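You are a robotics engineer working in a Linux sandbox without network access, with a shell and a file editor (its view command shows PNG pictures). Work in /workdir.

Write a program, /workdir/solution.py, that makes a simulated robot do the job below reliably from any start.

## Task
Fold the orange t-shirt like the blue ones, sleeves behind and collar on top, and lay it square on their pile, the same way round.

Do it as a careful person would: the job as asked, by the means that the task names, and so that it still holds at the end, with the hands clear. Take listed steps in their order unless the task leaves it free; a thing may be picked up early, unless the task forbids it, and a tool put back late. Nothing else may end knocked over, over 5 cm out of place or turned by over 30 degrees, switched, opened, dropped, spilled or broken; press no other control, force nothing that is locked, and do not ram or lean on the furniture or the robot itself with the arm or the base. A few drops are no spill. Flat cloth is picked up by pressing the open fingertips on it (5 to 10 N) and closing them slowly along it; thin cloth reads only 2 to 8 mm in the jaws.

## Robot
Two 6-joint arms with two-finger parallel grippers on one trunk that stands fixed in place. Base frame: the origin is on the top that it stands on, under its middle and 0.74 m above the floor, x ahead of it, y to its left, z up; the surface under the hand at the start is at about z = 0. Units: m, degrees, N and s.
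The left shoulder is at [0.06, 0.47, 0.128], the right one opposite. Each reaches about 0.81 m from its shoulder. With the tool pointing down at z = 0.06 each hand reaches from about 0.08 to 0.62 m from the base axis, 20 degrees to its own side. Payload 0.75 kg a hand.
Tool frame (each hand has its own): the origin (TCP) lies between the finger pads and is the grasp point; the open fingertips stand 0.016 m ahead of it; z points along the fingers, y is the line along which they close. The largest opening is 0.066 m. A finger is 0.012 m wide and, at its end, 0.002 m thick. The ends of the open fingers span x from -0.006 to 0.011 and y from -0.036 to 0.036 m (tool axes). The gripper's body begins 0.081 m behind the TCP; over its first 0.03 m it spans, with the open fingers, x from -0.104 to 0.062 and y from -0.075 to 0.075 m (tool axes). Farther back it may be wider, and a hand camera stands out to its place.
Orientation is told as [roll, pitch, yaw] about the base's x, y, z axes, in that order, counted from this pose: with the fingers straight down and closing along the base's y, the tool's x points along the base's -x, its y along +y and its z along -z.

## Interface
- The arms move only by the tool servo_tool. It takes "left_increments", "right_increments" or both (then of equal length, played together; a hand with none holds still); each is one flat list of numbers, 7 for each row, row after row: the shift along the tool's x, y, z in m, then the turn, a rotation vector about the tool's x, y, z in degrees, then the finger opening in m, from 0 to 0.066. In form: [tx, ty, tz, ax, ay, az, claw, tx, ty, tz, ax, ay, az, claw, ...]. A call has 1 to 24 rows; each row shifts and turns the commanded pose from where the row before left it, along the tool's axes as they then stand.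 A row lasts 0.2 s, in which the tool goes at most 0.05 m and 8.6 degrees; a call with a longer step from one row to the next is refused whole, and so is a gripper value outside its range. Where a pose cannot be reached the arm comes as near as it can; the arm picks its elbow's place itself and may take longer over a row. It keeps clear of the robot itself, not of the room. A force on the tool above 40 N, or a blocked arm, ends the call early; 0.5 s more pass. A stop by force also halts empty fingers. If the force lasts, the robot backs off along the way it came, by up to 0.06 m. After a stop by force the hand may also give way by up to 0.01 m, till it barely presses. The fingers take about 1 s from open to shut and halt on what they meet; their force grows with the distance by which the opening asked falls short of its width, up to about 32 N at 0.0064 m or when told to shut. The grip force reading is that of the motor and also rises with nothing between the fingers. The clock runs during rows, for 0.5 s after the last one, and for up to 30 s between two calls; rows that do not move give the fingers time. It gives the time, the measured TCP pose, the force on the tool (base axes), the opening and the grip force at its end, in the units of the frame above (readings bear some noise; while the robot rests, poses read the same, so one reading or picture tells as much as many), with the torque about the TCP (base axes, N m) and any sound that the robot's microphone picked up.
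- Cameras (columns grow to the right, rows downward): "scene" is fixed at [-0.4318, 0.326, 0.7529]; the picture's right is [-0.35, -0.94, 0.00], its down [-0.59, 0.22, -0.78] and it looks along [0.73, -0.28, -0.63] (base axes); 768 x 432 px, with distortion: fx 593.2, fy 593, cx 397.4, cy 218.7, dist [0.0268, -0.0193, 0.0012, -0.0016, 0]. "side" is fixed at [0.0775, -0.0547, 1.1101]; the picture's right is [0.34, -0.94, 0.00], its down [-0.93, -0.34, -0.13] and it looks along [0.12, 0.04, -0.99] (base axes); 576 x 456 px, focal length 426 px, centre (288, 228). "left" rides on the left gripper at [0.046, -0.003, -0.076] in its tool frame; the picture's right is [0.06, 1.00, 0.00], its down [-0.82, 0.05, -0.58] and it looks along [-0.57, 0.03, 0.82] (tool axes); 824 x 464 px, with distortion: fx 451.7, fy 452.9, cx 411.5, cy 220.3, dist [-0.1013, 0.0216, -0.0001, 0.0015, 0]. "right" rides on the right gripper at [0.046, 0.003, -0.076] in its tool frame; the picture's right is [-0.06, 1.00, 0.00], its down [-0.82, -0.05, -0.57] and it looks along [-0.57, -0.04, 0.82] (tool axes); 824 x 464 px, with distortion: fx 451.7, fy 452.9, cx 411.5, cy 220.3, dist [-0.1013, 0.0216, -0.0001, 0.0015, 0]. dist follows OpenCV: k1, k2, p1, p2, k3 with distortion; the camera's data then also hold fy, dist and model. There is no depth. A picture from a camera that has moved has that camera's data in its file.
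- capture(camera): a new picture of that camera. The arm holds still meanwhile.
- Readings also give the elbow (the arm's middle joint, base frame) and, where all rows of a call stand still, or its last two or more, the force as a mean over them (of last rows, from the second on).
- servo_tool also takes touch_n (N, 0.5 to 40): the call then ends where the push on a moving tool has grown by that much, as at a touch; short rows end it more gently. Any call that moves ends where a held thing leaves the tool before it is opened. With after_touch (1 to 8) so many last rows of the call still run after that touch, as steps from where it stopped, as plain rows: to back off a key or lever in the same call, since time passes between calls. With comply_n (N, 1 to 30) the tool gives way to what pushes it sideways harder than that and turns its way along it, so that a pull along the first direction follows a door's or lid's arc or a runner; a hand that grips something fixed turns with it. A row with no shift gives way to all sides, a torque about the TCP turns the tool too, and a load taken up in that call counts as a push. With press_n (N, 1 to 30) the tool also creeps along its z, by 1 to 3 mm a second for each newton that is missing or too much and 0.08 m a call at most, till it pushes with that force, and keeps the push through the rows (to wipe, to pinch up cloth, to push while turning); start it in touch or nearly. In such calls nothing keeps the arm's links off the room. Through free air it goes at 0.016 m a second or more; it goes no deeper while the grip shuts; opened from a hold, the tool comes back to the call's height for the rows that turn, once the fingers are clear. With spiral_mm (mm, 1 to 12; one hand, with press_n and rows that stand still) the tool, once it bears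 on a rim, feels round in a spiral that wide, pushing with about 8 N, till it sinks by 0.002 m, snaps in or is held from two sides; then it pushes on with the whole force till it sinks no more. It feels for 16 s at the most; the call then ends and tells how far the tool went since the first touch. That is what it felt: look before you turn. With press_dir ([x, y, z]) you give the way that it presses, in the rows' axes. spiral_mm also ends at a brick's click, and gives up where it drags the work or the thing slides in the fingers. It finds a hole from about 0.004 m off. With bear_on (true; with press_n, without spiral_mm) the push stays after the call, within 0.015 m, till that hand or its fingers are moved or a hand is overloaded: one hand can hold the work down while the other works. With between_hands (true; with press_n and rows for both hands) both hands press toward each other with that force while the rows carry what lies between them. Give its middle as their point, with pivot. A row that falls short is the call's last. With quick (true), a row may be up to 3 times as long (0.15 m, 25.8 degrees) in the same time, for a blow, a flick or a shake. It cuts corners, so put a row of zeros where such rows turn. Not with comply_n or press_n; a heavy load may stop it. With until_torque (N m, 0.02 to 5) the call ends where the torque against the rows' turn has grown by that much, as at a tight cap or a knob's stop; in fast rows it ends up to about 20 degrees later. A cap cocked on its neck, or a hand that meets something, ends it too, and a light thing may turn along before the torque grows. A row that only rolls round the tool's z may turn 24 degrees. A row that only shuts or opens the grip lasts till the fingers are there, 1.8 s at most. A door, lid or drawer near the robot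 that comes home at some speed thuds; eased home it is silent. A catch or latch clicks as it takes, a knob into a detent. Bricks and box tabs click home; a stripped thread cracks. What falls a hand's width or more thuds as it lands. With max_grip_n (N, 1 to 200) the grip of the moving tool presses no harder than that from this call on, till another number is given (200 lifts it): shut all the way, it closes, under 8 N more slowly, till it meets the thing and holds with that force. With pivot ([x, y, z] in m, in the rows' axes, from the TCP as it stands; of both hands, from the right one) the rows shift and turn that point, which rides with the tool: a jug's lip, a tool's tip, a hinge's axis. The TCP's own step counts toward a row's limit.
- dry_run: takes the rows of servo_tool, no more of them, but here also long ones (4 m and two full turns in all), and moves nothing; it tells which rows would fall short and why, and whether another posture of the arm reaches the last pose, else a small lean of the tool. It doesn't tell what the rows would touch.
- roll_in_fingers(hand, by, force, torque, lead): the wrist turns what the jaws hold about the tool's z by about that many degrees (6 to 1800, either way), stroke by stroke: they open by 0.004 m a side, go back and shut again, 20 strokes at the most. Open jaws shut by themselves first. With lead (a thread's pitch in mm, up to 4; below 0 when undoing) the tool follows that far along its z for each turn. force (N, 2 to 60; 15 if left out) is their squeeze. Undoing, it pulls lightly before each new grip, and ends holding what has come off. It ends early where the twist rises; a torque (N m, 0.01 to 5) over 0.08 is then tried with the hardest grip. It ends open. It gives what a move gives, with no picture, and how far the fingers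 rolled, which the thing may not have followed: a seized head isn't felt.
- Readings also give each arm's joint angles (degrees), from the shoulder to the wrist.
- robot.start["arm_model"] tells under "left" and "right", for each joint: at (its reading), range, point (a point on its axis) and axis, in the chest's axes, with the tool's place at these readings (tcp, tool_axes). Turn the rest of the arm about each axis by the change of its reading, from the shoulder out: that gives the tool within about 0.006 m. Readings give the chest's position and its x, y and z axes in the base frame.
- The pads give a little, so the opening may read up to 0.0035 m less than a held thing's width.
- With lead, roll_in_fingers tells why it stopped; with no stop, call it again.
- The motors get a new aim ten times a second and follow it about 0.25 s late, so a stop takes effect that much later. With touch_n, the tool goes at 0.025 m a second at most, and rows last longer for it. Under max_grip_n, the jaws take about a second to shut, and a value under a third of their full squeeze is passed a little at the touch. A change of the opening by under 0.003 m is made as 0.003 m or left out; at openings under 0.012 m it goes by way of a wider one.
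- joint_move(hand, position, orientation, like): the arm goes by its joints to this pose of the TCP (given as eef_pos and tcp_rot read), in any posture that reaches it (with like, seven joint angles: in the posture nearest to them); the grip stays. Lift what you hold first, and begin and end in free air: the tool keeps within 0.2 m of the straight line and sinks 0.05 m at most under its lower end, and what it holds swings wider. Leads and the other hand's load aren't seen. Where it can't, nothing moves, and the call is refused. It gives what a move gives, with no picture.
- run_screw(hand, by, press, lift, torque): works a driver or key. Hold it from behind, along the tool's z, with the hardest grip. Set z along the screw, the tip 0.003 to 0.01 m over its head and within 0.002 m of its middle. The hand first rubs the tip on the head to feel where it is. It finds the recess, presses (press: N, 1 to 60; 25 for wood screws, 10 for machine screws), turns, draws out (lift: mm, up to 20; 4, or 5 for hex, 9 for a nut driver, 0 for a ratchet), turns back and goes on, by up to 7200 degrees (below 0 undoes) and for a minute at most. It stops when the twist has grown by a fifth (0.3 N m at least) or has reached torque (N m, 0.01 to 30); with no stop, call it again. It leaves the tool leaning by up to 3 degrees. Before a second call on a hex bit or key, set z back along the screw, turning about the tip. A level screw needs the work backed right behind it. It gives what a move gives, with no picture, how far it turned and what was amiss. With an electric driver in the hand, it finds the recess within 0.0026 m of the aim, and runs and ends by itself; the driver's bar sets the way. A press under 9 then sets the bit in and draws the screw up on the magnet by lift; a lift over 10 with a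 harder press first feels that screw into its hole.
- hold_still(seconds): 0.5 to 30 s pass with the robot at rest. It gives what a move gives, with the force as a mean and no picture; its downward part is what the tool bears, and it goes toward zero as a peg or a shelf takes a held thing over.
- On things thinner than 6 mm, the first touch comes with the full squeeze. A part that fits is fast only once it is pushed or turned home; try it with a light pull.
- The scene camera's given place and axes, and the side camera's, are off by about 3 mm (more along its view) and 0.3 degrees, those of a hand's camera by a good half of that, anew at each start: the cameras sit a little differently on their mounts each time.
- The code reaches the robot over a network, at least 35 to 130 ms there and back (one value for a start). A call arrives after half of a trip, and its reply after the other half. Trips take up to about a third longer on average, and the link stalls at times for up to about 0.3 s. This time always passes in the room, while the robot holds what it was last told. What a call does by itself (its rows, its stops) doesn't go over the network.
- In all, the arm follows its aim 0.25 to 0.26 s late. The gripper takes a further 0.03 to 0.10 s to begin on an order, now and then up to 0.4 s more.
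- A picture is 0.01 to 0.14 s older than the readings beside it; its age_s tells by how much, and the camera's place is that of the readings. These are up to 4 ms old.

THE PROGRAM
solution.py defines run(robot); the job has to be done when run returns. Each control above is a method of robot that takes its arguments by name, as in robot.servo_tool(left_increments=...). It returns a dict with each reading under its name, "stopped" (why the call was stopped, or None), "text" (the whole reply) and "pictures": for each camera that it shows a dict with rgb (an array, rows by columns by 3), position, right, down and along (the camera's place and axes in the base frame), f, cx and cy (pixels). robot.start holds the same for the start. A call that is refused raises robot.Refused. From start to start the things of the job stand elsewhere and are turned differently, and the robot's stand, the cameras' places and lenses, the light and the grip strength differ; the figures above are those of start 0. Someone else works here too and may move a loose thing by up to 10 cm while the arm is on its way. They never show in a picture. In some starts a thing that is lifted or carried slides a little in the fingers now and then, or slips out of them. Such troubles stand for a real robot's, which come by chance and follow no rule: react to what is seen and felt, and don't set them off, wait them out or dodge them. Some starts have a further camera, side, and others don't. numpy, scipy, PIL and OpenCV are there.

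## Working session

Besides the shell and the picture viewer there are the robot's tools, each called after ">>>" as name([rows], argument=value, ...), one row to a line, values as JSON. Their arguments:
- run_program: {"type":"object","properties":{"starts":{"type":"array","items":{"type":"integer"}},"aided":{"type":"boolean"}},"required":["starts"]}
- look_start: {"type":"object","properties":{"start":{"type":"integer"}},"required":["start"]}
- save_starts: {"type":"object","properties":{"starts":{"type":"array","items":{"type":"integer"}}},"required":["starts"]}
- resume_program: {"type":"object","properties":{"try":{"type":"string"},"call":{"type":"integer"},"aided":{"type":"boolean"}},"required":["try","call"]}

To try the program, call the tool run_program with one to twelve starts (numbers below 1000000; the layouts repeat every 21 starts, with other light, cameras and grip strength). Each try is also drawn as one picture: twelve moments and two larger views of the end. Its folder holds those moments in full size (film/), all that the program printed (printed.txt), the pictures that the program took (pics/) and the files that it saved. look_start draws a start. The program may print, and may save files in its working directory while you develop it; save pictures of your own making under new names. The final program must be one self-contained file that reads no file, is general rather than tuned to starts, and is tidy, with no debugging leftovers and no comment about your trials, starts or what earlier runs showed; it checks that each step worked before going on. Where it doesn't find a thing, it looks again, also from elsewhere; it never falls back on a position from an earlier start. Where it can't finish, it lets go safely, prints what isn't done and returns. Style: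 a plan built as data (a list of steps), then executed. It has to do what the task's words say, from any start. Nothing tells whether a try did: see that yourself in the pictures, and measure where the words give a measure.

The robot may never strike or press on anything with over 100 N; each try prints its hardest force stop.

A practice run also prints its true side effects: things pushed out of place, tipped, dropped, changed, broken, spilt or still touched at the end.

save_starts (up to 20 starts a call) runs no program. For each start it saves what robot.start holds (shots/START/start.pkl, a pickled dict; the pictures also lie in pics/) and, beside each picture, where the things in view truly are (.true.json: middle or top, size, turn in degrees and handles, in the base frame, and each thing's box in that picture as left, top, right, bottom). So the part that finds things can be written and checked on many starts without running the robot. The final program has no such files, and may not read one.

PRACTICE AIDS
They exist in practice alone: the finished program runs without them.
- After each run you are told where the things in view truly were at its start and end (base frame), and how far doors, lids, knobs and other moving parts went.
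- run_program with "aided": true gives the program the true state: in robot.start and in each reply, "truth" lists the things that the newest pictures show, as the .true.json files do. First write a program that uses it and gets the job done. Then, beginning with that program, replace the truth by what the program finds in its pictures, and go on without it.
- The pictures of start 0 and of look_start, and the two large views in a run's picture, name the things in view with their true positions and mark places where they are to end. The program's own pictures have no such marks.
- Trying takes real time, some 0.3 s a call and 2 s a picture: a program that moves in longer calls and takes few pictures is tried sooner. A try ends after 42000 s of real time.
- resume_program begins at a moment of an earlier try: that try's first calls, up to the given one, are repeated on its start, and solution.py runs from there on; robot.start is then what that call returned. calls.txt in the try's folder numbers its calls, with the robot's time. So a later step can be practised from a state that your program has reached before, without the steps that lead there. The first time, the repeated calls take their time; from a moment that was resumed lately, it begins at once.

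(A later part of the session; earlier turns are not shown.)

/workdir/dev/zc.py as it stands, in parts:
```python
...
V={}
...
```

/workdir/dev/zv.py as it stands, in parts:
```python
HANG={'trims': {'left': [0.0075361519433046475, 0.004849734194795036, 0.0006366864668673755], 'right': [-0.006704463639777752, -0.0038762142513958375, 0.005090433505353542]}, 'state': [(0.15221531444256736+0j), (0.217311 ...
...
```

```bash
cd /workdir && cat src/b_see.py && cat src/c_arms.py
```

```text
# ---------------------------------------------------------------- pictures

CELL, CORNER, CELLS = 0.002, -0.11 - 0.5j, (345, 560)
GRID = CORNER + CELL * (np.arange(CELLS[0])[:, None] + 1j * np.arange(CELLS[1]))
OUTLINE_STEP = 0.004


def on_grid(layer, places):
    """A layer of the table's grid, read at any places."""
    cell = (np.asarray(places) - CORNER) / CELL
    return ndimage.map_coordinates(layer, [cell.real, cell.imag], order=1, output=float)


def grown(mask, distance):
    if not mask.any():
        return mask
    return ndimage.distance_transform_edt(~mask) <= distance / CELL


def largest(mask):
    labels, count = ndimage.label(mask)
    return labels == 1 + np.argmax(np.bincount(labels.ravel())[1:]) if count else mask


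def unseen(layer):
    """The hidden parts of a layer; shadows along an edge are too thin to count."""
    return grown(~grown(abs(layer) > 0.5, 0.01), 0.016)


def filled(layer, other):
    """A layer with its unseen parts taken from another."""
    return np.where(unseen(layer) & (abs(other) > abs(layer)), other, layer)


class Picture:
    """A picture in which orange and blue are 1, other things -1, and the dark robot 0."""

    def __init__(self, data):
        self.data = data
        self.position = np.array(data["position"], float)
        self.axes = np.array([data["right"], data["down"], data["along"]], float)
        rgb = cv2.GaussianBlur(data["rgb"].astype(np.float32), (0, 0), 0.6)
        light = rgb.sum(-1)
        warmth = (1.5 * rgb[..., 0] - 0.5 * light) / (light + 30)
        grey, coloured = abs(warmth) < 0.06, (warmth > 0.2) | (warmth < -0.12)
        table = max(np.percentile(light[grey], 85) if grey.any() else 0,
                    1.7 * np.median(light[coloured]) if coloured.any() else 0)
        bright = light > 0.52 * table
        if (grey & bright).any():
            warmth -= np.median(warmth[grey & bright])
        orange = (warmth > 0.15) & (light > 0.15 * table)
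        blue = (warmth < -0.095) & (light > 0.1 * table)
        self.orange = np.where(orange, 1, -1.0 * (bright | blue)).astype(np.float32)
        self.blue = np.where(blue, 1, -1.0 * bright).astype(np.float32) * ~orange

    def read(self, layer, places, z):
        """What a layer shows at places at the height z; 0 outside the picture."""
        x, y, depth = np.moveaxis((raised(places, z) - self.position) @ self.axes.T, -1, 0)
        x, y = x / np.maximum(depth, 1e-3), y / np.maximum(depth, 1e-3)
        r = x * x + y * y
        k1, k2, p1, p2, k3 = self.data.get("dist", (0,) * 5)
        gain = 1 + k1 * r + k2 * r ** 2 + k3 * r ** 3
        column = (x * gain + 2 * p1 * x * y + p2 * (r + 2 * x * x)) * self.data["f"]
        row = (y * gain + p1 * (r + 2 * y * y) + 2 * p2 * x * y) * self.data.get("fy", self.data["f"])
        pixel = [row + self.data["cy"], column + self.data["cx"]]
        return ndimage.map_coordinates(layer, pixel, order=1) * (r < 2)

    def align(self, reference, z):
        """Turn a hand's camera, whose aim reads some degrees off, to agree with a map of the shirt."""
        seen = self.read(self.orange, GRID, z)
        shirt = largest(seen > 0.5)
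        rim = grown(shirt, 0.012) & grown(seen < -0.5, 0.012) & (abs(seen) > 0.5)
        if rim.sum() < 300:
            return
        rays, sign = raised(GRID[rim][::4], z) - self.position, np.sign(seen[rim][::4])

        def misfit(turn, layer):
            turned = Rotation.from_rotvec(turn, degrees=True).apply(rays)
            hits = below(self.position + turned * (z - self.position[2]) / turned[:, 2:])
            return 0.0005 * np.dot(turn, turn) - np.mean(sign * on_grid(layer, hits))

        coarse, fine = (ndimage.gaussian_filter(reference, blur) for blur in (3, 1.2))
        turns = np.mgrid[-6:7, -6:7, -4:5:4].reshape(3, -1).T
        turn = min(turns, key=lambda turn: misfit(turn, coarse))
        turn = minimize(misfit, turn, (fine,), "Nelder-Mead",
                        options={"initial_simplex": turn + np.eye(4, 3), "xatol": 0.05}).x
        self.axes = Rotation.from_rotvec(turn, degrees=True).apply(self.axes)

    def shift_of(self, reference, place, z):
        """How far the shirt lies from its map around a place, and how well the two then agree."""
        reach, play = 35, 15

        def patch(size):
            steps = CELL * np.arange(-size, size + 1)
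            return place + steps[:, None] + 1j * steps

        seen = self.read(self.orange, patch(reach), z) * np.exp(-abs(patch(reach) - place) ** 2 / 0.05 ** 2)
        known = on_grid(reference, patch(reach + play))
        score = cv2.matchTemplate(known.astype(np.float32), seen.astype(np.float32), cv2.TM_CCORR)
        shifts = place - patch(play)
        best = np.argmax(score - 1.2e5 * abs(shifts) ** 2)
        return shifts.flat[best], score.flat[best] / (abs(seen).sum() + 1)


class Shirt:
    """The orange shirt as seen from above."""

    def __init__(self, seen):
        self.seen = seen
        orange = largest(ndimage.binary_closing(seen > 0))
        self.mask = ndimage.binary_fill_holes(orange)
        self.places = GRID[self.mask]
        if len(self.places) * CELL ** 2 < 0.008:
            raise Trouble("the orange shirt is not in sight")
        self.white = GRID[ndimage.binary_opening(self.mask & ~orange & (seen < -0.5), iterations=2)]
        self.print = self.white.mean() if 0.0025 < len(self.white) * CELL ** 2 < 0.006 else None
        smooth = ndimage.gaussian_filter(self.mask.astype(float), 1) > 0.5
        contours = cv2.findContours(smooth.astype(np.uint8), cv2.RETR_EXTERNAL, cv2.CHAIN_APPROX_NONE)[0]
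        columns, rows = max(contours, key=len)[:, 0].T
        line = ndimage.gaussian_filter1d(GRID[rows, columns], 1.5, mode="wrap")
        if (line.conj() * np.roll(line, -1)).imag.sum() < 0:
            line = line[::-1]
        self.outline = line = spaced(np.r_[line, line[0]], OUTLINE_STEP)
        before, after = np.roll(line, 6), np.roll(line, -6)
        self.sharpness = ((before - line) / unit(after - before)).imag

    def inside(self, place, depth=0.02):
        """The place that far in from a point of the outline."""
        near = self.places[abs(self.places - place) < 0.04]
        return place + depth * unit(near.mean() - place)

    def match(self, shape):
        """For each point of the outline, how far the stretch from there on is from a shape, and its frame."""
        shape = spaced(shape, OUTLINE_STEP)
        count, middle = len(self.outline), shape.mean()
        stretch = self.outline[(np.arange(count)[:, None] + np.arange(len(shape))) % count]
        turn = unit(stretch @ (shape - middle).conj())
        origin = stretch.mean(1) - turn * middle
        misfit = np.sqrt(np.mean(abs(stretch - origin[:, None] - turn[:, None] * shape) ** 2, 1))
        return misfit, list(map(Frame, origin, turn))

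    def best_match(self, shape):
        misfit, frames = self.match(shape)
        return misfit.min(), frames[misfit.argmin()]

    def corner(self, score):
        """The point of the outline with the best score, sharp corners preferred."""
        return self.outline[np.argmax(score + 2.5 * self.sharpness)]

    def extreme(self, frame, direction):
        """The corner that lies farthest in a direction of a frame."""
        return self.corner((frame.own(self.outline) / heading(direction)).real)

    def neck(self, expected):
        """The outline, begun at the neck's middle, or None where no neck shows in it near a place."""
        half = round(abs(np.diff(NECK)).sum() / 2 / OUTLINE_STEP)
        misfit = np.roll(self.match(NECK)[0], half) + (abs(self.outline - expected) > 0.08)
        return np.roll(self.outline, -np.argmin(misfit)) if misfit.min() < 0.0055 else None


def fit_pile(pictures, guess, reach, turn):
    """The pile's frame near a guess, and the share of its outline that the pictures confirm."""
    own = spaced(np.r_[PILE_OUTLINE, PILE_OUTLINE[0]], 0.008)
    outward = -1j * unit(np.roll(own, -1) - np.roll(own, 1))

    def edges(pose, blur):
        frame = Frame(pose[0] + 1j * pose[1], heading(300 * pose[2]))
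        places, normals = frame(own), frame.axis * outward
        found = []
        for picture in pictures:
            facing = ((below(picture.position) - places) / normals).real > 0
            z = np.where(facing, 0.006, PILE_TOP - 0.004)
            depths = blur * np.array([[-1.5], [-0.9], [-0.3], [0.3], [0.9], [1.5]])
            blue = picture.read(picture.blue, places + depths * normals, z)
            found.append((blue[:3].mean(0) - blue[3:].mean(0)) / 2)
        return frame, np.array(found)

    def misfit(pose, blur):
        return -edges(pose, blur)[1].mean()

    steps, turns = np.arange(-reach, reach + 1e-6, 0.015), np.arange(-turn, turn + 1, 10)
    poses = [(guess.origin.real + x, guess.origin.imag + y, (angle(guess.axis) + t) / 300)
             for x in steps for y in steps for t in turns]
    pose = np.array(min(poses, key=lambda pose: misfit(pose, 0.015)))
    for blur in (0.012, 0.005):
        pose = minimize(misfit, pose, (blur,), "Nelder-Mead",
                        options={"initial_simplex": pose + blur * np.eye(4, 3), "xatol": 3e-4}).x
    frame, found = edges(pose, 0.008)
    return frame, np.mean(found.max(0) > 0.4)


def find_pile(picture):
    """The frame of the blue pile in a picture, or None."""
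    blue = GRID[largest(picture.read(picture.blue, GRID, PILE_TOP) > 0.5)]
    if len(blue) * CELL ** 2 < 0.01:
        return None
    frame, confirmed = fit_pile([picture], Frame(blue.mean(), 1), 0.06, 50)
    return frame if confirmed > 0.33 else None


# ---------------------------------------------------------------- arm geometry
# A pose is the fingertips' x, y and z; the hand's outward tilt, lean and spin, counted
# from straight down in the plane of its arm; and the opening.

def pose_at(place, z, tilt=0, spin=0, opening=0):
    return np.array([place.real, place.imag, z, tilt, 0, spin, opening], float)


def shifted(pose, by):
    return pose + np.r_[by, 0, 0, 0, 0]


def opened(pose, opening):
    return np.r_[pose[:6], opening]


def turning(axis, degrees):
    return Rotation.from_rotvec(np.asarray(degrees)[..., None] * axis, degrees=True)


def upright(yaw, pitch=0):
    """Tool axes with level fingertips, pitched so that the fingers point towards the yaw."""
    return turning([0, 0, 1], yaw) * turning([0, -1, 0], pitch) * TOOL_DOWN


def bearing(hand, points):
    return angle(below(points) - SHOULDER[hand])


def tool_axes(hand, poses):
    own = Rotation.from_euler("YXZ", poses[..., 3:6] * [-1, 1, 1], degrees=True)
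    return turning([0, 0, 1], bearing(hand, poses)) * own * TOOL_DOWN


def posed(hand, tips, axes, opening=0):
    own = turning([0, 0, 1], -bearing(hand, tips)) * axes * TOOL_DOWN
    angles = own.as_euler("YXZ", degrees=True) * [-1, 1, 1]
    return np.concatenate([tips, angles, np.full_like(tips[..., :1], opening)], -1)


def sag(hand, points):
    return SAG * abs(below(points) - SHOULDER[hand])[..., None] * [0, 0, 1]


def motor_aim(hand, poses):
    """The TCP's place and axes that bring the fingertips to these poses."""
    axes = tool_axes(hand, poses)
    return poses[..., :3] - axes.apply(TCP_TO_TIP) + sag(hand, poses), axes


def strain(hand, poses):
    """How far the wrist is from the shoulder, and how far it is bent."""
    tilt, lean = np.radians(poses[..., 3]), np.radians(poses[..., 4])
    out = abs(below(poses) - SHOULDER[hand]) - WRIST_TO_TIP * np.sin(tilt) * np.cos(lean)
    out = np.hypot(out, WRIST_TO_TIP * np.sin(lean))
    up = (poses[..., :3] + sag(hand, poses))[..., 2] - SHOULDER_Z + WRIST_TO_TIP * np.cos(tilt) * np.cos(lean)
    distance = np.hypot(out, up)
    cosine = (FOREARM ** 2 + distance ** 2 - UPPER_ARM ** 2) / (2 * FOREARM * distance)
    return distance, 90 + np.degrees(np.arctan2(up, out) - np.arccos(cosine.clip(-1, 1)) - tilt)


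def in_reach(hand, poses):
    """The poses, tilted outward as far as the arm needs and drawn in where it is too short."""
    more = np.arange(0, 125, 0.5)
    options = poses[:, None] + more[:, None] * [0, 0, 0, 1, 0, 0, 0]
    distance, bend = strain(hand, options)
    excess = np.maximum(500 * (distance - 0.59), bend - 120).clip(0)
    best = np.arange(len(poses)), np.argmin(excess + 1e-5 * more, 1)
    poses = options[best]
    poses[:, :3] -= raised(heading(bearing(hand, poses)) * (distance[best] - 0.598).clip(0), 0)
    return poses


def hull(hand, pose, fingers=True):
    """Points on the outside of a gripper."""
    slices = [(-0.097, -0.106, 0.06, 0.06), (-0.13, -0.106, 0.07, 0.06), (-0.21, -0.045, 0.045, 0.045)]
    if fingers:
        half = pose[6] / 2 + 0.004
        slices += [(0, -0.009, 0.009, half), (-0.025, -0.01, 0.01, half + 0.008), (-0.05, -0.015, 0.015, half + 0.018)]
    points = [(x, y, z) for z, back, front, side in slices
              for x in np.linspace(back, front, 5) for y in (-side, 0, side)]
    return pose[:3] + tool_axes(hand, pose).apply(points)


# A pinch: the ridge is the way that the pinched fold runs; with a pitch, the fingers lean towards it.
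# The fold should be `thickness` thick, and the hand must be able to spin on by `spin` afterwards.
Grip = namedtuple("Grip", "place ridge opening pitch thickness spin z", defaults=(0.036, None, EMPTY, 0, 0))


def grip_poses(hand, grip, pile):
    """The poses in which a hand can make a pinch, best first."""
    turn, pitch = (a.ravel() for a in np.meshgrid(np.arange(-180, 180, 15), np.arange(-30, 51, 6)))
    if grip.pitch is None:
        cost = (wrap(2 * turn) / 60) ** 2 + (pitch / 20) ** 2
    else:
        cost = (turn / 10) ** 2 + (pitch / 10) ** 2
        pitch = pitch + grip.pitch
    tips = np.tile(raised(grip.place, grip.z), (len(turn), 1))
    poses = posed(hand, tips, upright(angle(grip.ridge) + turn, pitch), grip.opening)
    distance, bend = strain(hand, poses + [0, 0, 0.025, 0, 0, 0, 0])
    cost += (np.maximum(abs(poses[:, 5]), abs(poses[:, 5] + grip.spin)) / 135) ** 6 + (poses[:, 5] / 200) ** 2
    fit = (distance < 0.589) & (bend < 118) & (abs(poses[:, 5]) < SPIN_LIMIT) & (pitch > -36) & (pitch < 52)
    for pose in poses[fit][np.argsort(cost[fit])]:
        points = hull(hand, pose)
        own = pile.own(below(points[points[:, 2] < PILE_TOP + 0.005]))
        on_pile = (abs(own.real) < PILE_LENGTH / 2 + 0.004) & (abs(own.imag) < PILE_WIDTH / 2 + 0.004)
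        if points[:, 0].max() < FAR_LIMIT and not on_pile.any():
            yield pose


PARK = {"left": pose_at(0.253 + 0.623j, 0.285, 20, 0, WIDE_OPEN),
        "right": pose_at(0.273 - 0.552j, 0.285, 20, 0, WIDE_OPEN)}


# ---------------------------------------------------------------- moving

class Arms:
    """The two arms: where they were sent, and what they last reported."""

    def __init__(self, robot):
        self.robot, self.reading = robot, robot.start
        self.sent, self.astray = {}, set()
        self.take_stock(HANDS)

    def measured(self, hand):
        axes = Rotation.from_euler("xyz", self.reading[f"{hand}_tcp_rot"], degrees=True) * TOOL_DOWN
        tip = self.reading[f"{hand}_eef_pos"] + axes.apply(TCP_TO_TIP)
        return posed(hand, tip, axes, min(self.reading[f"{hand}_opening"], WIDE_OPEN))

    def take_stock(self, hands):
        """After a stop the arms go on from where they are."""
        for hand in hands:
            pose = self.measured(hand)
            self.sent[hand] = opened(shifted(pose, -sag(hand, pose)), self.sent.get(hand, pose)[6])
            self.astray.add(hand)

    def holds(self, hand):
        return self.sent[hand][6] == 0 and self.reading[f"{hand}_opening"] > EMPTY

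    def is_parked(self, hand):
        return np.allclose(self.sent[hand], PARK[hand], atol=1e-3)

    def picture(self, camera):
        return Picture(self.robot.capture(camera=camera)["pictures"][camera])

    def track(self, ways, step, turn):
        """Poses for the hands together through their waypoints, at most a step and a turn apart."""
        count = max(len(way) for way in ways.values())
        at = np.linspace(0, count, max(120, 12 * count) + 1)
        dense, effort = {}, np.full(len(at) - 1, 1e-6)
        for hand, way in ways.items():
            corners = np.array([self.sent[hand], *way])
            poses = np.stack([np.interp(at, range(len(corners)), part) for part in corners.T], 1)
            poses[1:] = in_reach(hand, poses[1:])
            axes = tool_axes(hand, poses)
            effort = np.max([effort, np.linalg.norm(np.diff(poses[:, :3], axis=0), axis=1) / step,
                             np.degrees((axes[:-1].inv() * axes[1:]).magnitude()) / turn], 0)
            dense[hand] = poses
        effort = np.r_[0, np.cumsum(effort)]
        shares = np.ones(int(np.ceil(effort[-1])))
        if len(shares) > 2:
            shares = np.r_[0.5, shares[1:], 0.5]
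        at = effort[-1] * np.cumsum(shares) / shares.sum()
        return {hand: np.stack([np.interp(at, effort, part) for part in poses.T], 1)
                for hand, poses in dense.items()}

    def rows(self, tracks, longest):
        """The tracks as servo rows, split where a row would be too long."""
        steps = {}
        for hand, poses in tracks.items():
            places, axes = motor_aim(hand, np.array([self.sent[hand], *poses]))
            back = axes[:-1].inv()
            steps[hand] = np.c_[back.apply(np.diff(places, axis=0)), (back * axes[1:]).as_rotvec(degrees=True),
                                np.array(poses)[:, 6].clip(0, WIDE_OPEN)]
        sizes = [np.linalg.norm(step[:, i:i + 3], axis=1) / limit
                 for step in steps.values() for i, limit in ((0, 0.0499), (3, 8.59))]
        parts = np.ceil(np.max(sizes, 0) / longest).clip(1).astype(int)
        return {f"{hand}_increments": np.array([
            np.r_[turning(row[3:6], -k / n).apply(row[:3] / n), row[3:6] / n, row[6]]
            for row, n in zip(step, parts) for k in range(n)]) for hand, step in steps.items()}

    def play(self, tracks, quick=False):
        rows = self.rows(tracks, 3 if quick else 1)
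        self.sent.update({hand: poses[-1] for hand, poses in tracks.items()})
        fell_short = False
        for first in range(0, len(next(iter(rows.values()))), 24):
            call = {name: part[first:first + 24].ravel().tolist() for name, part in rows.items()}
            self.reading = self.robot.servo_tool(**call, quick=quick)
            if self.reading["stopped"]:
                self.take_stock(tracks)
                raise Trouble(self.reading["stopped"])
            fell_short |= "out of reach" in self.reading["text"]
        if fell_short:
            self.astray.update(tracks)
            if any(np.linalg.norm((self.measured(hand) - self.sent[hand])[:3]) > 0.03 for hand in tracks):
                self.take_stock(tracks)
                raise Trouble("a place was out of reach")

    def move(self, ways, step=0.046, rest=0, quick=False):
        tracks = self.track(ways, 0.09, 18) if quick else self.track(ways, step, 8.2)
        self.play({hand: [*poses] + [poses[-1]] * rest for hand, poses in tracks.items()}, quick)

    def nudge(self, shifts):
        self.play({hand: [shifted(self.sent[hand], by)] for hand, by in shifts.items()})

    def set_fingers(self, hands, opening):
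        self.play({hand: [opened(self.sent[hand], opening)] for hand in hands})

    def can_move(self, ways):
        rows = self.rows(self.track(ways, 0.08, 20), 10)
        call = {name: part[:24].ravel().tolist() for name, part in rows.items()}
        return "every row is in reach" in self.robot.dry_run(**call)["text"]

    def park(self, hands=HANDS):
        """Take empty hands out of the way and out of the cameras' view."""
        ways = {}
        for hand in hands:
            if not self.is_parked(hand):
                ways[hand] = [shifted((self.sent[hand] + PARK[hand]) / 2, [0.02, 0, 0.03]), PARK[hand]]
        if ways:
            self.move(ways, quick=True)
        for hand in sorted(self.astray & set(hands)):
            place, axes = motor_aim(hand, PARK[hand])
            self.reading = self.robot.joint_move(
                hand=hand, position=place.tolist(), like=[0, 0, 0, 90, 0, 90, 0],
                orientation=(axes * TOOL_DOWN).as_euler("xyz", degrees=True).tolist())
            if self.reading["stopped"]:
                self.take_stock([hand])
                raise Trouble(self.reading["stopped"])
            self.astray.remove(hand)

    def view(self, place, height=0.52):
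        """A picture from above a place, by the camera of the nearer hand."""
        hand, other = sorted(HANDS, key=lambda hand: abs(place - SHOULDER[hand]))
        out = place - SHOULDER[hand]
        reach = np.clip(abs(out), 0.3, 0.45)
        tilt = np.degrees(np.arctan2(abs(out) - reach, height))
        pose = np.r_[raised(SHOULDER[hand] + reach * unit(out), height), CAMERA_DOWN + [tilt, 0, 0], WIDE_OPEN]
        self.park([other])
        self.move({hand: [shifted(pose, tool_axes(hand, pose).apply(CAMERA_TO_TIP))]}, rest=2, quick=True)
        return self.picture(hand)

    def approach(self, grips, pile):
        """Ways to just above the pinches that keep clear of the robot and of each other, or None."""
        ways, taken = {}, np.array([[9.0, 9, 9]])
        for hand, grip in grips.items():
            refused = []
            for pose in grip_poses(hand, grip, pile):
                points = hull(hand, pose)
                crowded = grip.pitch is None and cdist(points, taken).min() < 0.03
                if crowded or any(abs(pose - other).max() < 20 for other in refused):
                    continue
                ways[hand] = [shifted(pose, [0, 0, z]) for z in (0.13, 0.03, 0)]
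                if self.can_move(ways):
                    taken = points
                    break
                refused.append(ways.pop(hand)[-1])
                if len(refused) > 7:
                    break
            if hand not in ways:
                return None
        return ways

    def pinch(self, shirt, choices, pile):
        """Pinch the cloth in the first of the chosen ways that the arms can take, and lift it a little."""
        for grips in choices:
            ways = self.approach(grips, pile)
            if ways:
                break
        else:
            raise OutOfReach("the place to pinch is out of reach")
        self.move({hand: way[:1] for hand, way in ways.items()}, quick=True)
        self.move({hand: way[1:2] for hand, way in ways.items()}, step=0.04, rest=1)
        self.aim(shirt, grips)
        self.gather(grips)
        self.check_hold(grips)
        return grips

    def gather(self, grips):
        """Close the fingers along the cloth and lift it; where too little comes up, once more and wider."""
        for wider in (0, 0.008):
            self.press(grips)
            if wider:
                self.play({hand: [opened(self.sent[hand], grip.opening + wider)] for hand, grip in grips.items()})
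            self.set_fingers(grips, 0)
            self.nudge({hand: [0, 0, self.measured(hand)[2] + 0.015 - self.sent[hand][2]] for hand in grips})
            grips = {hand: grip for hand, grip in grips.items() if self.reading[f"{hand}_opening"] < grip.thickness}
            if not grips:
                return

    def aim(self, shirt, grips):
        """Bring the fingertips over their places on the cloth, as the hands' own cameras see it."""
        aims = {}
        for hand, grip in grips.items():
            shift, agreement = self.picture(hand).shift_of(shirt.seen, grip.place, grip.z + 0.005)
            if agreement < 0.55:
                raise Trouble("the shirt no longer lies as it was seen")
            aims[hand] = grip.place + shift
        for _ in range(3):
            errors = {hand: aim - below(self.measured(hand)) for hand, aim in aims.items()}
            if max(map(abs, errors.values())) < 0.003:
                break
            self.nudge({hand: raised(error, -0.004) for hand, error in errors.items()})

    def press(self, grips, force=10):
        """Lower the open fingertips until they press on the cloth."""
        self.move({hand: [shifted(self.sent[hand], [0, 0, grip.z - 0.002 - self.measured(hand)[2]])]
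                   for hand, grip in grips.items()}, step=0.015)
        for _ in range(6):
            shifts = {}
            for hand in grips:
                missing = force - self.reading[f"{hand}_wrist_force"][2]
                give = abs(below(self.sent[hand]) - SHOULDER[hand]) ** 2 / 280
                if missing > 2.5:
                    shifts[hand] = [0, 0, -np.clip(missing * give + 0.001, 0.003, 0.012)]
            if not shifts:
                break
            self.nudge(shifts)

    def check_hold(self, hands):
        for hand in hands:
            if not self.holds(hand):
                raise Trouble(f"the {hand} hand holds no cloth")

    def release(self, hands, opening=0.025):
        """Open the fingers a little and draw them out of the cloth."""
        self.set_fingers(hands, opening)
        ways = {}
        for hand in hands:
            back = tool_axes(hand, self.sent[hand]).apply([0, 0, -0.04])
            ways[hand] = [shifted(self.sent[hand], back + [0, 0, 0.06])]
        self.move(ways, step=0.035)


def line_direction(line):
    """The direction of a line from the right hand to the left one; 90 when they are side by side."""
    return wrap(angle(line) - 90) + 90


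class Hold:
    """Both hands on one line of the cloth, which runs from the right hand to the left one.

    A waypoint is the line's middle, its direction and its height, and may end with how far
    the left and the right hand roll about the line and how much higher the right hand is.
    A new length is reached at the next waypoint.  The hands' bodies stay above the floor.
    """

    def __init__(self, arms, grips, floor=0.015):
        self.arms, self.floor = arms, floor
        left, right = (arms.measured(hand) for hand in HANDS)
        self.middle, line = below(left + right) / 2, below(left - right)
        self.direction, self.length = line_direction(line), abs(line)
        self.state = np.array([self.length, self.middle, self.direction, (left[2] + right[2]) / 2, 0, 0, 0])
        self.axes, self.trims = {}, {hand: np.zeros(3) for hand in HANDS}
        for hand, grip in grips.items():
            closing = below(tool_axes(hand, arms.sent[hand]).apply([0, 1, 0]))
            self.axes[hand] = upright(angle(closing) - 90 - self.direction, grip.pitch or 0)

    def go(self, *waypoints, step=0.046, rest=0):
        corners = np.array([self.state] + [(self.length, *waypoint, 0, 0, 0)[:7] for waypoint in waypoints])
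        at = np.arange(1, 4 * len(waypoints) + 1) / 4
        parts = np.array([np.interp(at, range(len(corners)), part) for part in corners.T])
        middle, (length, _, direction, z, *rolls, rise) = parts[1], parts.real
        ways = {}
        for hand, side, roll in zip(HANDS, (0.5, -0.5), rolls):
            tips = raised(middle + side * length * heading(direction), z + (0.5 - side) * rise) + self.trims[hand]
            axes = turning([0, 0, 1], direction) * turning([1, 0, 0], roll) * self.axes[hand]
            poses = in_reach(hand, posed(hand, tips, axes))
            wanted, tilted = (below(tool.inv().apply(raised(heading(direction), 0)))
                              for tool in (axes, tool_axes(hand, poses)))
            spins = np.r_[self.arms.sent[hand][5], poses[:, 5] + angle(wanted / tilted)]
            poses[:, 5] = np.unwrap(spins, period=360)[1:].clip(-SPIN_LIMIT, SPIN_LIMIT)
            poses[:, 2] += [max(0, self.floor - hull(hand, pose, fingers=False)[:, 2].min()) for pose in poses]
            ways[hand] = poses
        self.state = corners[-1]
        self.arms.move(ways, step, rest)
        self.arms.check_hold(HANDS)

    def trim(self):
        """From here on, make up for how far the hands have come to rest off their places."""
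        self.trims = {hand: (self.arms.sent[hand] - self.arms.measured(hand))[:3] for hand in HANDS}
```

```bash
cd /workdir && cat dev/build.py dev/tail.py dev/zc.py dev/zv.py dev/zs.sh dev/sum.sh dev/ed.py; ls dev; ls runs | tail -30
```

```text
"""build.py [tail ...] : solution.py from src, with optional dev tails"""
import sys
s=''.join(open('/workdir/src/'+f).read() for f in('a_head.py','b_see.py','c_arms.py','d_job.py'))
for t in sys.argv[1:]: s+='\n\n'+open('/workdir/dev/'+t+'.py').read()
open('/workdir/solution.py','w').write(s)
# ---- development logging
exec(r'''
import pickle as _pickle, time as _time, os as _os
np.set_printoptions(precision=3,suppress=True,linewidth=200); cv2.setNumThreads(1)
_LOG=open('log.txt','w'); _T0=_time.time()
START_NO=int(_os.getcwd().split('start')[-1].split('_')[0]) if 'start' in _os.getcwd() else 0
def log(*a):
    _LOG.write(' '.join(map(str,a))+'\n'); _LOG.flush()
class Logged:
    STD=('time:','left_','right_','chest','left joints','right joints','stops so far')
    def __init__(s,r): s._r=r; s.start=r.start; s.Refused=r.Refused; s._n=0; s._f=open('log.pkl','wb'); s.truth=None; s.pile=None; s.t=0; s._w('start',{},r.start)
    def _w(s,name,kw,rep):
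        d={k:v for k,v in rep.items() if k!='pictures'}
        if rep.get('pictures'): d['pictures']={c:{k:(v if k!='rgb' else cv2.imencode('.jpg',v,[1,95])[1]) for k,v in p.items()} for c,p in rep['pictures'].items()}
        for o in rep.get('truth') or []:
            if 'orange' in o['name']: s.truth=o
            if 'blue' in o['name'] and o['centre'][2]>.02: s.pile=o
        s.t=rep.get('time',s.t)
        _pickle.dump((s._n,name,kw,d),s._f); s._f.flush()
    def mark(s,tag,**kw):
        _pickle.dump((s._n,'mark',tag,dict(kw,truth_now=s.truth,pile_now=s.pile)),s._f); s._f.flush()
        o=s.truth
        log('#%d t=%.1f real=%.0f'%(s._n,s.t,_time.time()-_T0),tag,('top %s open %s'%(o.get('top_z'),o['lies_open'])) if o else '')
    def __getattr__(s,name):
        f=getattr(s._r,name)
        def g(**kw):
            try: rep=f(**kw)
            except s.Refused as e:
                log('  #%d %s REFUSED %s'%(s._n+1,name,e)); raise
            s._n+=1; s._w(name,kw,rep)
            ex=[l for l in rep['text'].split('\n') if not l.startswith(s.STD) and 'every row is in reach' not in l]
            if ex and name!='capture': log('  !! #%d %s: %s'%(s._n,name,' | '.join(ex)[:330]))
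            return rep
        return g
def print(*a): log('>> #%d t=%.1f'%(_R._n,_R.t),*a); _pickle.dump((_R._n,'mark','print',{'text':' '.join(map(str,a))}),_R._f); _R._f.flush()
def _after(cls,name,f):
    old=getattr(cls,name)
    def new(*a,**k):
        r=old(*a,**k); f(r,*a,**k); return r
    setattr(cls,name,new)
def _show(arms,tag,hands=HANDS):
    for h in hands:
        m=arms.measured(h); L=arms.reading
        log('    %s #%d t=%.1f'%(tag,_R._n,L['time']),h,m[:3],np.round(m[3:6]),'err',np.round((m-arms.sent[h])[:3]*1000),'F',L[h+'_wrist_force'],'op',L[h+'_opening'],L[h+'_gripper_force'])
def _looked(r,job):
    _R.mark('look',seen=np.round(job.shirt.seen*100).astype(np.int8),pile=tuple(job.pile),left_at=dict(job.left_at))
    t=_R.pile; e=''
    if t: T=Frame(below(t['centre']),heading(t['yaw']+90)); e='err %s %.1f'%(np.round(T.own(job.pile.origin)*1000),angle(job.pile.axis/T.axis))
    log('    pile',np.round(job.pile.origin,3),round(angle(job.pile.axis),1),job.pile_from_above,e)
_after(Job,'look',_looked)
_after(Job,'survey_pile',lambda r,job:log('    surveyed',np.round(job.pile.origin,3),round(angle(job.pile.axis),1),_R.pile and (_R.pile['centre'],_R.pile['yaw']+90)))
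_after(Picture,'shift_of',lambda r,*a:log('    shift',np.round(r[0]*1000),'agree %.2f'%r[1]))
_after(Arms,'view',lambda r,arms,place,*a:log('    view',np.round(place,3),a))
_after(Arms,'press',lambda r,arms,grips:(_R.mark('grips',grips={h:tuple(g) for h,g in grips.items()}),_show(arms,'press',grips)))
def _gone(r,hold,*a,**k):
    _show(hold.arms,'hold'); _R.capture(camera='scene'); _R.mark('hang')
_after(Hold,'go',_gone)
_check=Arms.check_hold
def _checked(arms,hands):
    if not all(arms.holds(h) for h in hands): _show(arms,'lost',hands)
    _check(arms,hands)
Arms.check_hold=_checked
_run=run
def run(robot):
    global _R
    _R=Logged(robot)
    try: _run(_R)
    except Exception:
        import traceback; log(traceback.format_exc()); raise
''')
RUN=int(_os.getcwd().split('/')[-1].split('_')[0]) if '_start' in _os.getcwd() else 0
V={}
def ways_of(target,length,table,limit=.8):
    across=np.arange(-.2,.12,.002); way=[]
    for row in table:
        along,left,right,z,lr,rr,rise=(*row,0,0,0)[:7]
        furthest=across[np.argmax(abs(target(along+length/2+1j*across)-SHOULDER['left'])<limit)]
        left=max(left,furthest); direction=angle(target.axis)+np.degrees(np.arcsin((left-right)/length)); half=length/2*heading(direction)
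        tip=target(along+length/2+1j*left); lr*=np.clip((0.74-abs(tip-SHOULDER["left"]))/0.14,0,1)
        rr+=25*np.clip((0.145-abs(tip-2*half-TRUNK))/0.03,0,1)
        way.append((tip-half,direction,PILE_TOP+z,lr,rr,rise))
    return way
def bench(job,v):
    frame,length=halved_frame(job); log('length',length)
    c0,c1=v.get('c0',.02),v.get('c1',.155)
    hold=Hold(job.arms,job.pinch([{"left":Grip(frame(c1+1j*v.get('Wl',.105)),frame.axis,v.get('wl',.05),-19,FOUR_LAYERS),"right":Grip(frame(c0+1j*v.get('Wr',.105)),frame.axis,v.get('wr',.052),27,FOUR_LAYERS)}]),floor=PILE_TOP+.02)
    hold.length+=v.get('taut',.018); target=Frame(job.pile((c0+c1-length)/2),job.pile.axis); log('hold',hold.length,(c0+c1-length)/2)
    hold.go((hold.middle-.06j*frame.axis,hold.direction,.2),*ways_of(target,hold.length,[v.get('over',(.015,.11,.11,.315))]),rest=1); hold.trim()
    _R.mark('trim',trims=hold.trims,state=hold.state,axes={h:a.as_rotvec() for h,a in hold.axes.items()},sent=dict(job.arms.sent),target=tuple(target),pile=tuple(job.pile))
    log('STATE',repr(dict(trims={h:list(map(float,t)) for h,t in hold.trims.items()},state=[complex(x) for x in hold.state],axes={h:list(map(float,a.as_rotvec())) for h,a in hold.axes.items()},sent={h:list(map(float,p)) for h,p in job.arms.sent.items()},target=tuple(map(complex,target)),pile=tuple(map(complex,job.pile)))))
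    lay(job,hold,target,v)
def lay(job,hold,target,v):
    job.left_at={'package':job.pile.origin}; hold.length+=v.get('more',0)
    for step,table in v['path']: hold.go(*ways_of(target,hold.length,table),step=step)
    job.arms.release(HANDS,v.get('open',.025))
def close_up(job):
    h='right'; arms=job.arms
    tips=raised(job.pile(-.175-.13j),.085); pose=posed(h,tips,upright(angle(job.pile.axis)+38,22),WIDE_OPEN)
    arms.move({h:[shifted(pose,[0,0,.1]),pose]},quick=True); arms.picture(h); _R.mark('close')
def _run(robot):
    v=V[max(k for k in V if k<=RUN)]
    job=Job(robot); job.cameras=['side','scene']; arms=job.arms; arms.astray.clear()
    try:
        if 'hang' in v:
            s=v['hang']; arms.sent={h:np.array(p) for h,p in s['sent'].items()}; job.pile=Frame(*s['pile'])
            hold=Hold(arms,{},PILE_TOP+.02); hold.trims={h:np.array(t) for h,t in s['trims'].items()}; hold.state=np.array(s['state']); hold.length=hold.state[0].real
            hold.axes={h:Rotation.from_rotvec(a) for h,a in s['axes'].items()}; lay(job,hold,Frame(*s['target']),v)
        else:
            for h in HANDS: arms.sent[h]=PARK[h].copy()
            job.left_at={'crease':FOLD_PLACE.origin}; job.look()
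            if v.get('H'): print('fold the hem'); job.left_at=fold_hem_behind(job,spread_frame(job)); job.look()
            t=robot.pile
            if t: job.pile=Frame(below(t['centre']),heading(t['yaw']+90))
            print('lay it on the pile'); bench(job,v)
    except Trouble as e: log('TROUBLE',e); arms.release(HANDS)
    arms.park(); robot.capture(camera='scene'); robot.capture(camera='side'); _R.mark('end',pile=tuple(job.pile)); close_up(job)
HANG={'trims': {'left': [0.0075361519433046475, 0.004849734194795036, 0.0006366864668673755], 'right': [-0.006704463639777752, -0.0038762142513958375, 0.005090433505353542]}, 'state': [(0.15221531444256736+0j), (0.21731187906358515-0.09356348339021475j), (-18+0j), (0.357+0j), 0j, 0j, 0j], 'axes': {'left': [-0.03308945945219522, -2.809803014152611, -0.005537276477824186], 'right': [0.011997812348407204, 2.670330095477942, -0.002880419900281695]}, 'sent': {'left': [0.2896945624038449, -0.11708204287365459, 0.357, 54.34066978467217, -14.285900088304423, 65.6958593019052, 0.0], 'right': [0.1449291957233254, -0.07004492390677491, 0.357, 5.185544585334059, -26.810974287594682, -97.24803776384283, 0.0]}, 'target': ((0.16905416193791362-0.19354444526705744j), (0.9510565162951535-0.3090169943749474j)), 'pile': ((0.192-0.201j), (0.9510565162951535-0.3090169943749474j))}
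V[55]=dict(hang=HANG,path=[(.025,[(.008,.04,.04,.277),(0,-.03,-.03,.258),(-.005,-.03,-.085,.215),(-.005,-.03,-.11,.14,0,0,.015),(-.005,-.03,-.085,.115,0,0,.02),(-.003,0,-.02,.09,-15,0,.02),(0,.045,.04,.05,-35,-5,.01),(.005,.075,.08,.022,-45,-10)])])
V[56]=dict(hang=HANG,path=[(.025,[(.008,.04,.04,.28),(0,-.03,-.03,.268),(-.003,-.03,-.08,.215),(-.003,-.03,-.1,.165,0,0,-.015),(-.003,-.015,-.07,.14,0,0,-.005),(0,.015,-.01,.11,-15,0),(.003,.06,.05,.06,-35,-5),(.007,.088,.09,.022,-45,-10)])])
cd /workdir/dev; date; n=${@: -1}; grep -hE 'TROUBLE|!!|Error|end top' ../runs/${n}_start*/log.txt | cut -c1-200; python3 zr.py /workdir/view/b.png "$@" | tail -2
for r in $(ls -d /workdir/runs/$1_start* | sort -t t -k3 -n); do echo -n "== ${r##*start}: "; grep -E '^>>|!!|REFUSED|VERDICT|Error' $r/log.txt | sed -E 's/^>> #[0-9]+ t=[0-9.]+ //; s/draw the shirt out/D/; s/open it by its ends/E/; s/lay it across by (one side|a shoulder)/S/; s/lay it across by a sleeve/V/; s/open it by hem and sleeve/C/; s/spread it face up/P/; s/turn it over/F/; s/fold the hem behind/H/; s/lay it on the pile.*/Z/; s/Not done.*/NOT/; s/The shirt lies.*/DONE/; s/  !! (#[0-9]+) dry_run: (.)[a-z]+ hand[^(]*\(row [0-9, ]+: the arm (would meet the |is )?([a-z]+).*/(dry \2 \4)/' | cut -c1-110 | tr '\n' ' '; grep ' look ' $r/log.txt | tail -1 | cut -d' ' -f2,3; done
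def sub(f,a,b):
    p='/workdir/src/'+f; s=open(p).read(); assert s.count(a)==1,(f,s.count(a),a); open(p,'w').write(s.replace(a,b))
def between(f,a,b,new):
    """replace from a up to (not including) b"""
    p='/workdir/src/'+f; s=open(p).read(); assert s.count(a)==1,(f,a); i=s.index(a); j=s.index(b,i+1); open(p,'w').write(s[:i]+new+s[j:])
build.py
e10.py
e11.py
e14.py
e15.py
e16.py
e18.py
e20.py
e22.py
e23.py
e24.py
e29.py
e30.py
e8.py
e9.py
ed.py
fake.py
fake2.py
fake3.py
film.py
hang.py
lib0.py
lib1.py
lib2.py
lib3.py
lib4.py
lib5.py
lib6.py
logwrap.py
looks.py
mont.py
pack.py
piles.py
rs.py
sheet.py
short.py
story.py
story2.py
strip.py
sum.sh
t1.py
t10.py
t11.py
t12.py
t13.py
t14.py
t15.py
t16.py
t17.py
t18.py
t19.py
t2.py
t20.py
t3.py
t4.py
t5.py
t6.py
t7.py
t8.py
t9.py
tail.py
util.py
zb.py
zc.py
zh.py
zhang.py
zlog.py
zoom.py
zp.py
zq.py
zr.py
zs.sh
zt.py
zv.py
038_start49
039_start47
040_start47
041_start47
042_start47
043_start47
044_start47
045_start47
046_start47
047_start47
048_start47
049_start47
050_start47
051_start47
052_start64
052_start66
052_start67
052_start68
052_start70
052_start72
052_start74
052_start75
052_start77
052_start81
052_start82
052_start83
053_start72
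054_start72
055_start72
056_start72
```

```bash
cd /workdir && cat >> dev/zv.py <<'E'
V[57]=dict(hang=HANG,path=[(.025,[(.01,.07,.07,.315),(.003,.0,.005,.282),(-.005,-.03,-.035,.258),(-.007,-.03,-.08,.205),(-.007,-.03,-.105,.135,0,0,.01),(-.007,-.03,-.085,.11,0,0,.015),(-.004,0,-.02,.088,-15,0,.012),(0,.045,.04,.05,-35,-5,.005),(.005,.073,.08,.022,-45,-10)])])
E
python3 dev/build.py tail zc zv; cat dev/zr.py dev/pack.py
```

```text
"""zr.py out.png run... : bench packages: from above, scene, close-up"""
from pack import *
ims=[];labs=[]
for run in [x for a in sys.argv[2:] for x in sorted(glob.glob('/workdir/runs/'+a+'*'))]:
    last={}; row=[]; lab=run.split('/')[-1][:3]
    for n,name,kw,d in load(run):
        if name!='mark': last.update(d.get('pictures') or {}); continue
        if kw=='end':
            o,ax=d['pile']; pl=(o.real,o.imag,np.angle(ax,deg=True))
            t=d['truth_now']; im,m,k,px,u,v=top(last['side'],pl,pl[2],.055,.17,t); cv2.rectangle(im,(px(.0945),px(.1145)),(px(-.0945),px(-.1145)),(0,255,255),1)
            from scipy import ndimage; m=ndimage.binary_fill_holes(ndimage.binary_closing(m,iterations=2))
            ex=lambda r:(round(1000*k[r].max()),round(1000*k[r].min())) if r.any() else (0,0)
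            f=lambda q:np.round(1000*(complex(*q[:2])-o)/ax); A,B=ex(m.any(1)),ex(m.any(0))
            print(lab,'top',t.get('top_z'),'open',t['lies_open'],'neck',f(t['neck']),'hem',f(t['own_corners'][1]),'slv',f(t['own_corners'][2]),'box',A,B,'fill %.3f'%(m.sum()*(340/299)**2/(A[0]-A[1])/(B[0]-B[1])),'\n   b',np.array([ex(m[px(a)]) for a in(.08,.04,0,-.04,-.08,-.1)]).T.tolist(),'a',np.array([ex(m[:,px(a)]) for a in(.07,.035,0,-.035,-.07)]).T.tolist())
            row+=[im,crop(last['scene'],[*pl[:2],.05],80)]
        if kw=='close': row.append(cv2.resize(last['right']['rgb'][::-1,644:180:-1,::-1],(S,S),interpolation=cv2.INTER_AREA))
    ims+=row; labs+=[lab]+['']*(len(row)-1)
mont(ims,6,sys.argv[1],1,labs)
"""pack.py out.png run... : each halved state and the package it gave, in the true pile's frame"""
import sys,glob; sys.path.insert(0,'/workdir/dev')
from util import *
S=300
def om(rgb): f=rgb.astype(float); return (f[...,0]-f[...,1])/(f.sum(-1)+30)>.17
def crop(pic,P,w):
    u,v=project(pic,P).astype(int); rgb=pic['rgb']; y0=min(max(v-w,0),rgb.shape[0]-2*w); x0=min(max(u-w,0),rgb.shape[1]-2*w)
    return cv2.resize(rgb[y0:y0+2*w,x0:x0+2*w,::-1],(S,S),interpolation=cv2.INTER_CUBIC)
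def top(pic,c,an,z,h,t=None):
    u=np.array([np.cos(np.radians(an)),np.sin(np.radians(an))]); v=np.array([-u[1],u[0]]); k=np.linspace(h,-h,S)
    P=np.array(c[:2])+k[:,None,None]*u+k[None,:,None]*v; uv=np.nan_to_num(project(pic,np.dstack([P,P[...,0]*0+z]))).astype(np.float32)
    rgb=cv2.remap(pic['rgb'],uv[...,0],uv[...,1],cv2.INTER_CUBIC); im=rgb[...,::-1].copy(); px=lambda t:int(round((h-t)/2/h*(S-1)))
    if t:
        for p,col in zip(t['own_corners']+[t['neck']],[(255,0,0),(255,0,0),(0,200,0),(0,200,0),(255,0,255)]): q=np.array(p[:2])-c[:2]; cv2.circle(im,(px(q@v),px(q@u)),3,col,-1)
    return im,om(rgb),k,px,u,v
def pack(run,hang=True):
    last={}; out=[]; z=False; lab=run.split('start')[-1]; half=None
    for n,name,kw,d in load(run):
        if name!='mark': last.update(d.get('pictures') or {}); continue
        cam=last.get('side',last.get('scene'))
        if kw=='print':
            if d['text'].startswith('lay it on'): z=True; out.append((lab+' #%d'%n,half))
            elif z: z=False
        if kw=='grips' and z:
            for h,g in d['grips'].items():
                q=np.array([g[0].real,g[0].imag])-hc; cv2.putText(half,h[0].upper(),(hp[0](q@hp[2])-4,hp[0](q@hp[1])+4),0,.4,(0,255,255),1)
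        if kw=='hang' and z and hang and not any(l==lab+' hang%d'%len(out) for l,_ in out):
            if out[-1][0].endswith('hang'): continue
            out.append((lab+' hang',crop(last['scene'],[pl[0],pl[1]+.05,.2],130)))
        if kw=='look':
            t=d['truth_now']; p=d['pile_now']; o,ax=d['pile']
            pl=(p['centre'][0],p['centre'][1],p['yaw']+90) if p else (o.real,o.imag,np.angle(ax,deg=True))
            if z and 'package' in d['left_at']:
                im,m,k,px,u,v=top(cam,pl,pl[2],.055,.17,t); cv2.rectangle(im,(px(.0945),px(.1145)),(px(-.0945),px(-.1145)),(0,255,255),1)
                ex=lambda r:(round(1000*k[r].max()),round(1000*k[r].min())) if r.any() else (0,0)
                print(lab,'#%d'%n,t and ('top',t.get('top_z'),'open',t['lies_open']),'b',np.array([ex(m[px(a)]) for a in(.08,.04,0,-.04,-.08)]).T.tolist(),'a',np.array([ex(m[:,px(a)]) for a in(.07,.035,0,-.035,-.07)]).T.tolist(),'box',ex(m.any(0)),ex(m.any(1)))
                out.append((lab+' #%d'%n,im)); out.append((lab,crop(last['scene'],[pl[0],pl[1],.05],90))); z=False
            else:
                s=d['seen']>50; r,c=np.nonzero(s); hc=np.array([-.11+.002*r.mean(),-.5+.002*c.mean()])
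                half,_,_,*hp=top(cam,hc,45,.006,.26,t)
    return out
if __name__=='__main__':
    r=sum([pack(x) for a in sys.argv[2:] for x in sorted(glob.glob('/workdir/runs/'+a))],[]); mont([x[1] for x in r],8 if len(r)>16 else 4,sys.argv[1],1 if len(r)<=16 else .8,[x[0] for x in r])
```

>>> resume_program(try="054_start72", call=136, aided=true)

```text
start 72: the program ran to its end; ended at 199 s after 9 calls; force stops 0; side effects: none; picture: runs/057_start72/film.png
truly, at the start (base frame, m): orange t-shirt middle [0.23, 0.156, 0.028], its own corners (two of the hem, then the upper outer ends) [[0.181, 0.14, 0.002], [0.218, 0.189, 0.002], [0.187, 0.22, 0.01], [0.224, 0.088, 0.001]], the middle of its top edge [0.292, 0.158, 0.016], 20% lying open; folded blue t-shirt middle [0.192, -0.201, 0.031], turned -108.0 degrees; folded blue t-shirt middle [0.19, -0.196, 0.01], turned -111.0 degrees
truly, at the end (base frame, m): orange t-shirt middle [0.172, -0.192, 0.059], its own corners (two of the hem, then the upper outer ends) [[0.274, -0.19, 0.043], [0.227, -0.217, 0.046], [0.221, -0.178, 0.043], [0.174, -0.214, 0.055]], the middle of its top edge [0.273, -0.24, 0.059], 26% lying open; folded blue t-shirt middle [0.192, -0.201, 0.031], turned -108.0 degrees; folded blue t-shirt middle [0.19, -0.196, 0.01], turned -111.0 degrees; shallow washing basket middle [0.48, 0.65, 0.03], turned -90.0 degrees
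```

```bash
cd /workdir && bash dev/zs.sh 054 055 057
```

```text
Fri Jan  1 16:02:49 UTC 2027
#7 t=196.6 real=211 end top 0.101 open 0.26
057 top 0.101 open 0.26 neck (89-12j) hem (38-4j) slv (20+31j) box (103, -119) (93, -92) fill 0.874 
   b [[90, 92, 90, 87, 82, 78], [-67, -85, -85, -88, -89, -84]] a [[94, 103, 94, 88, 77], [-112, -113, -114, -111, -115]]
```

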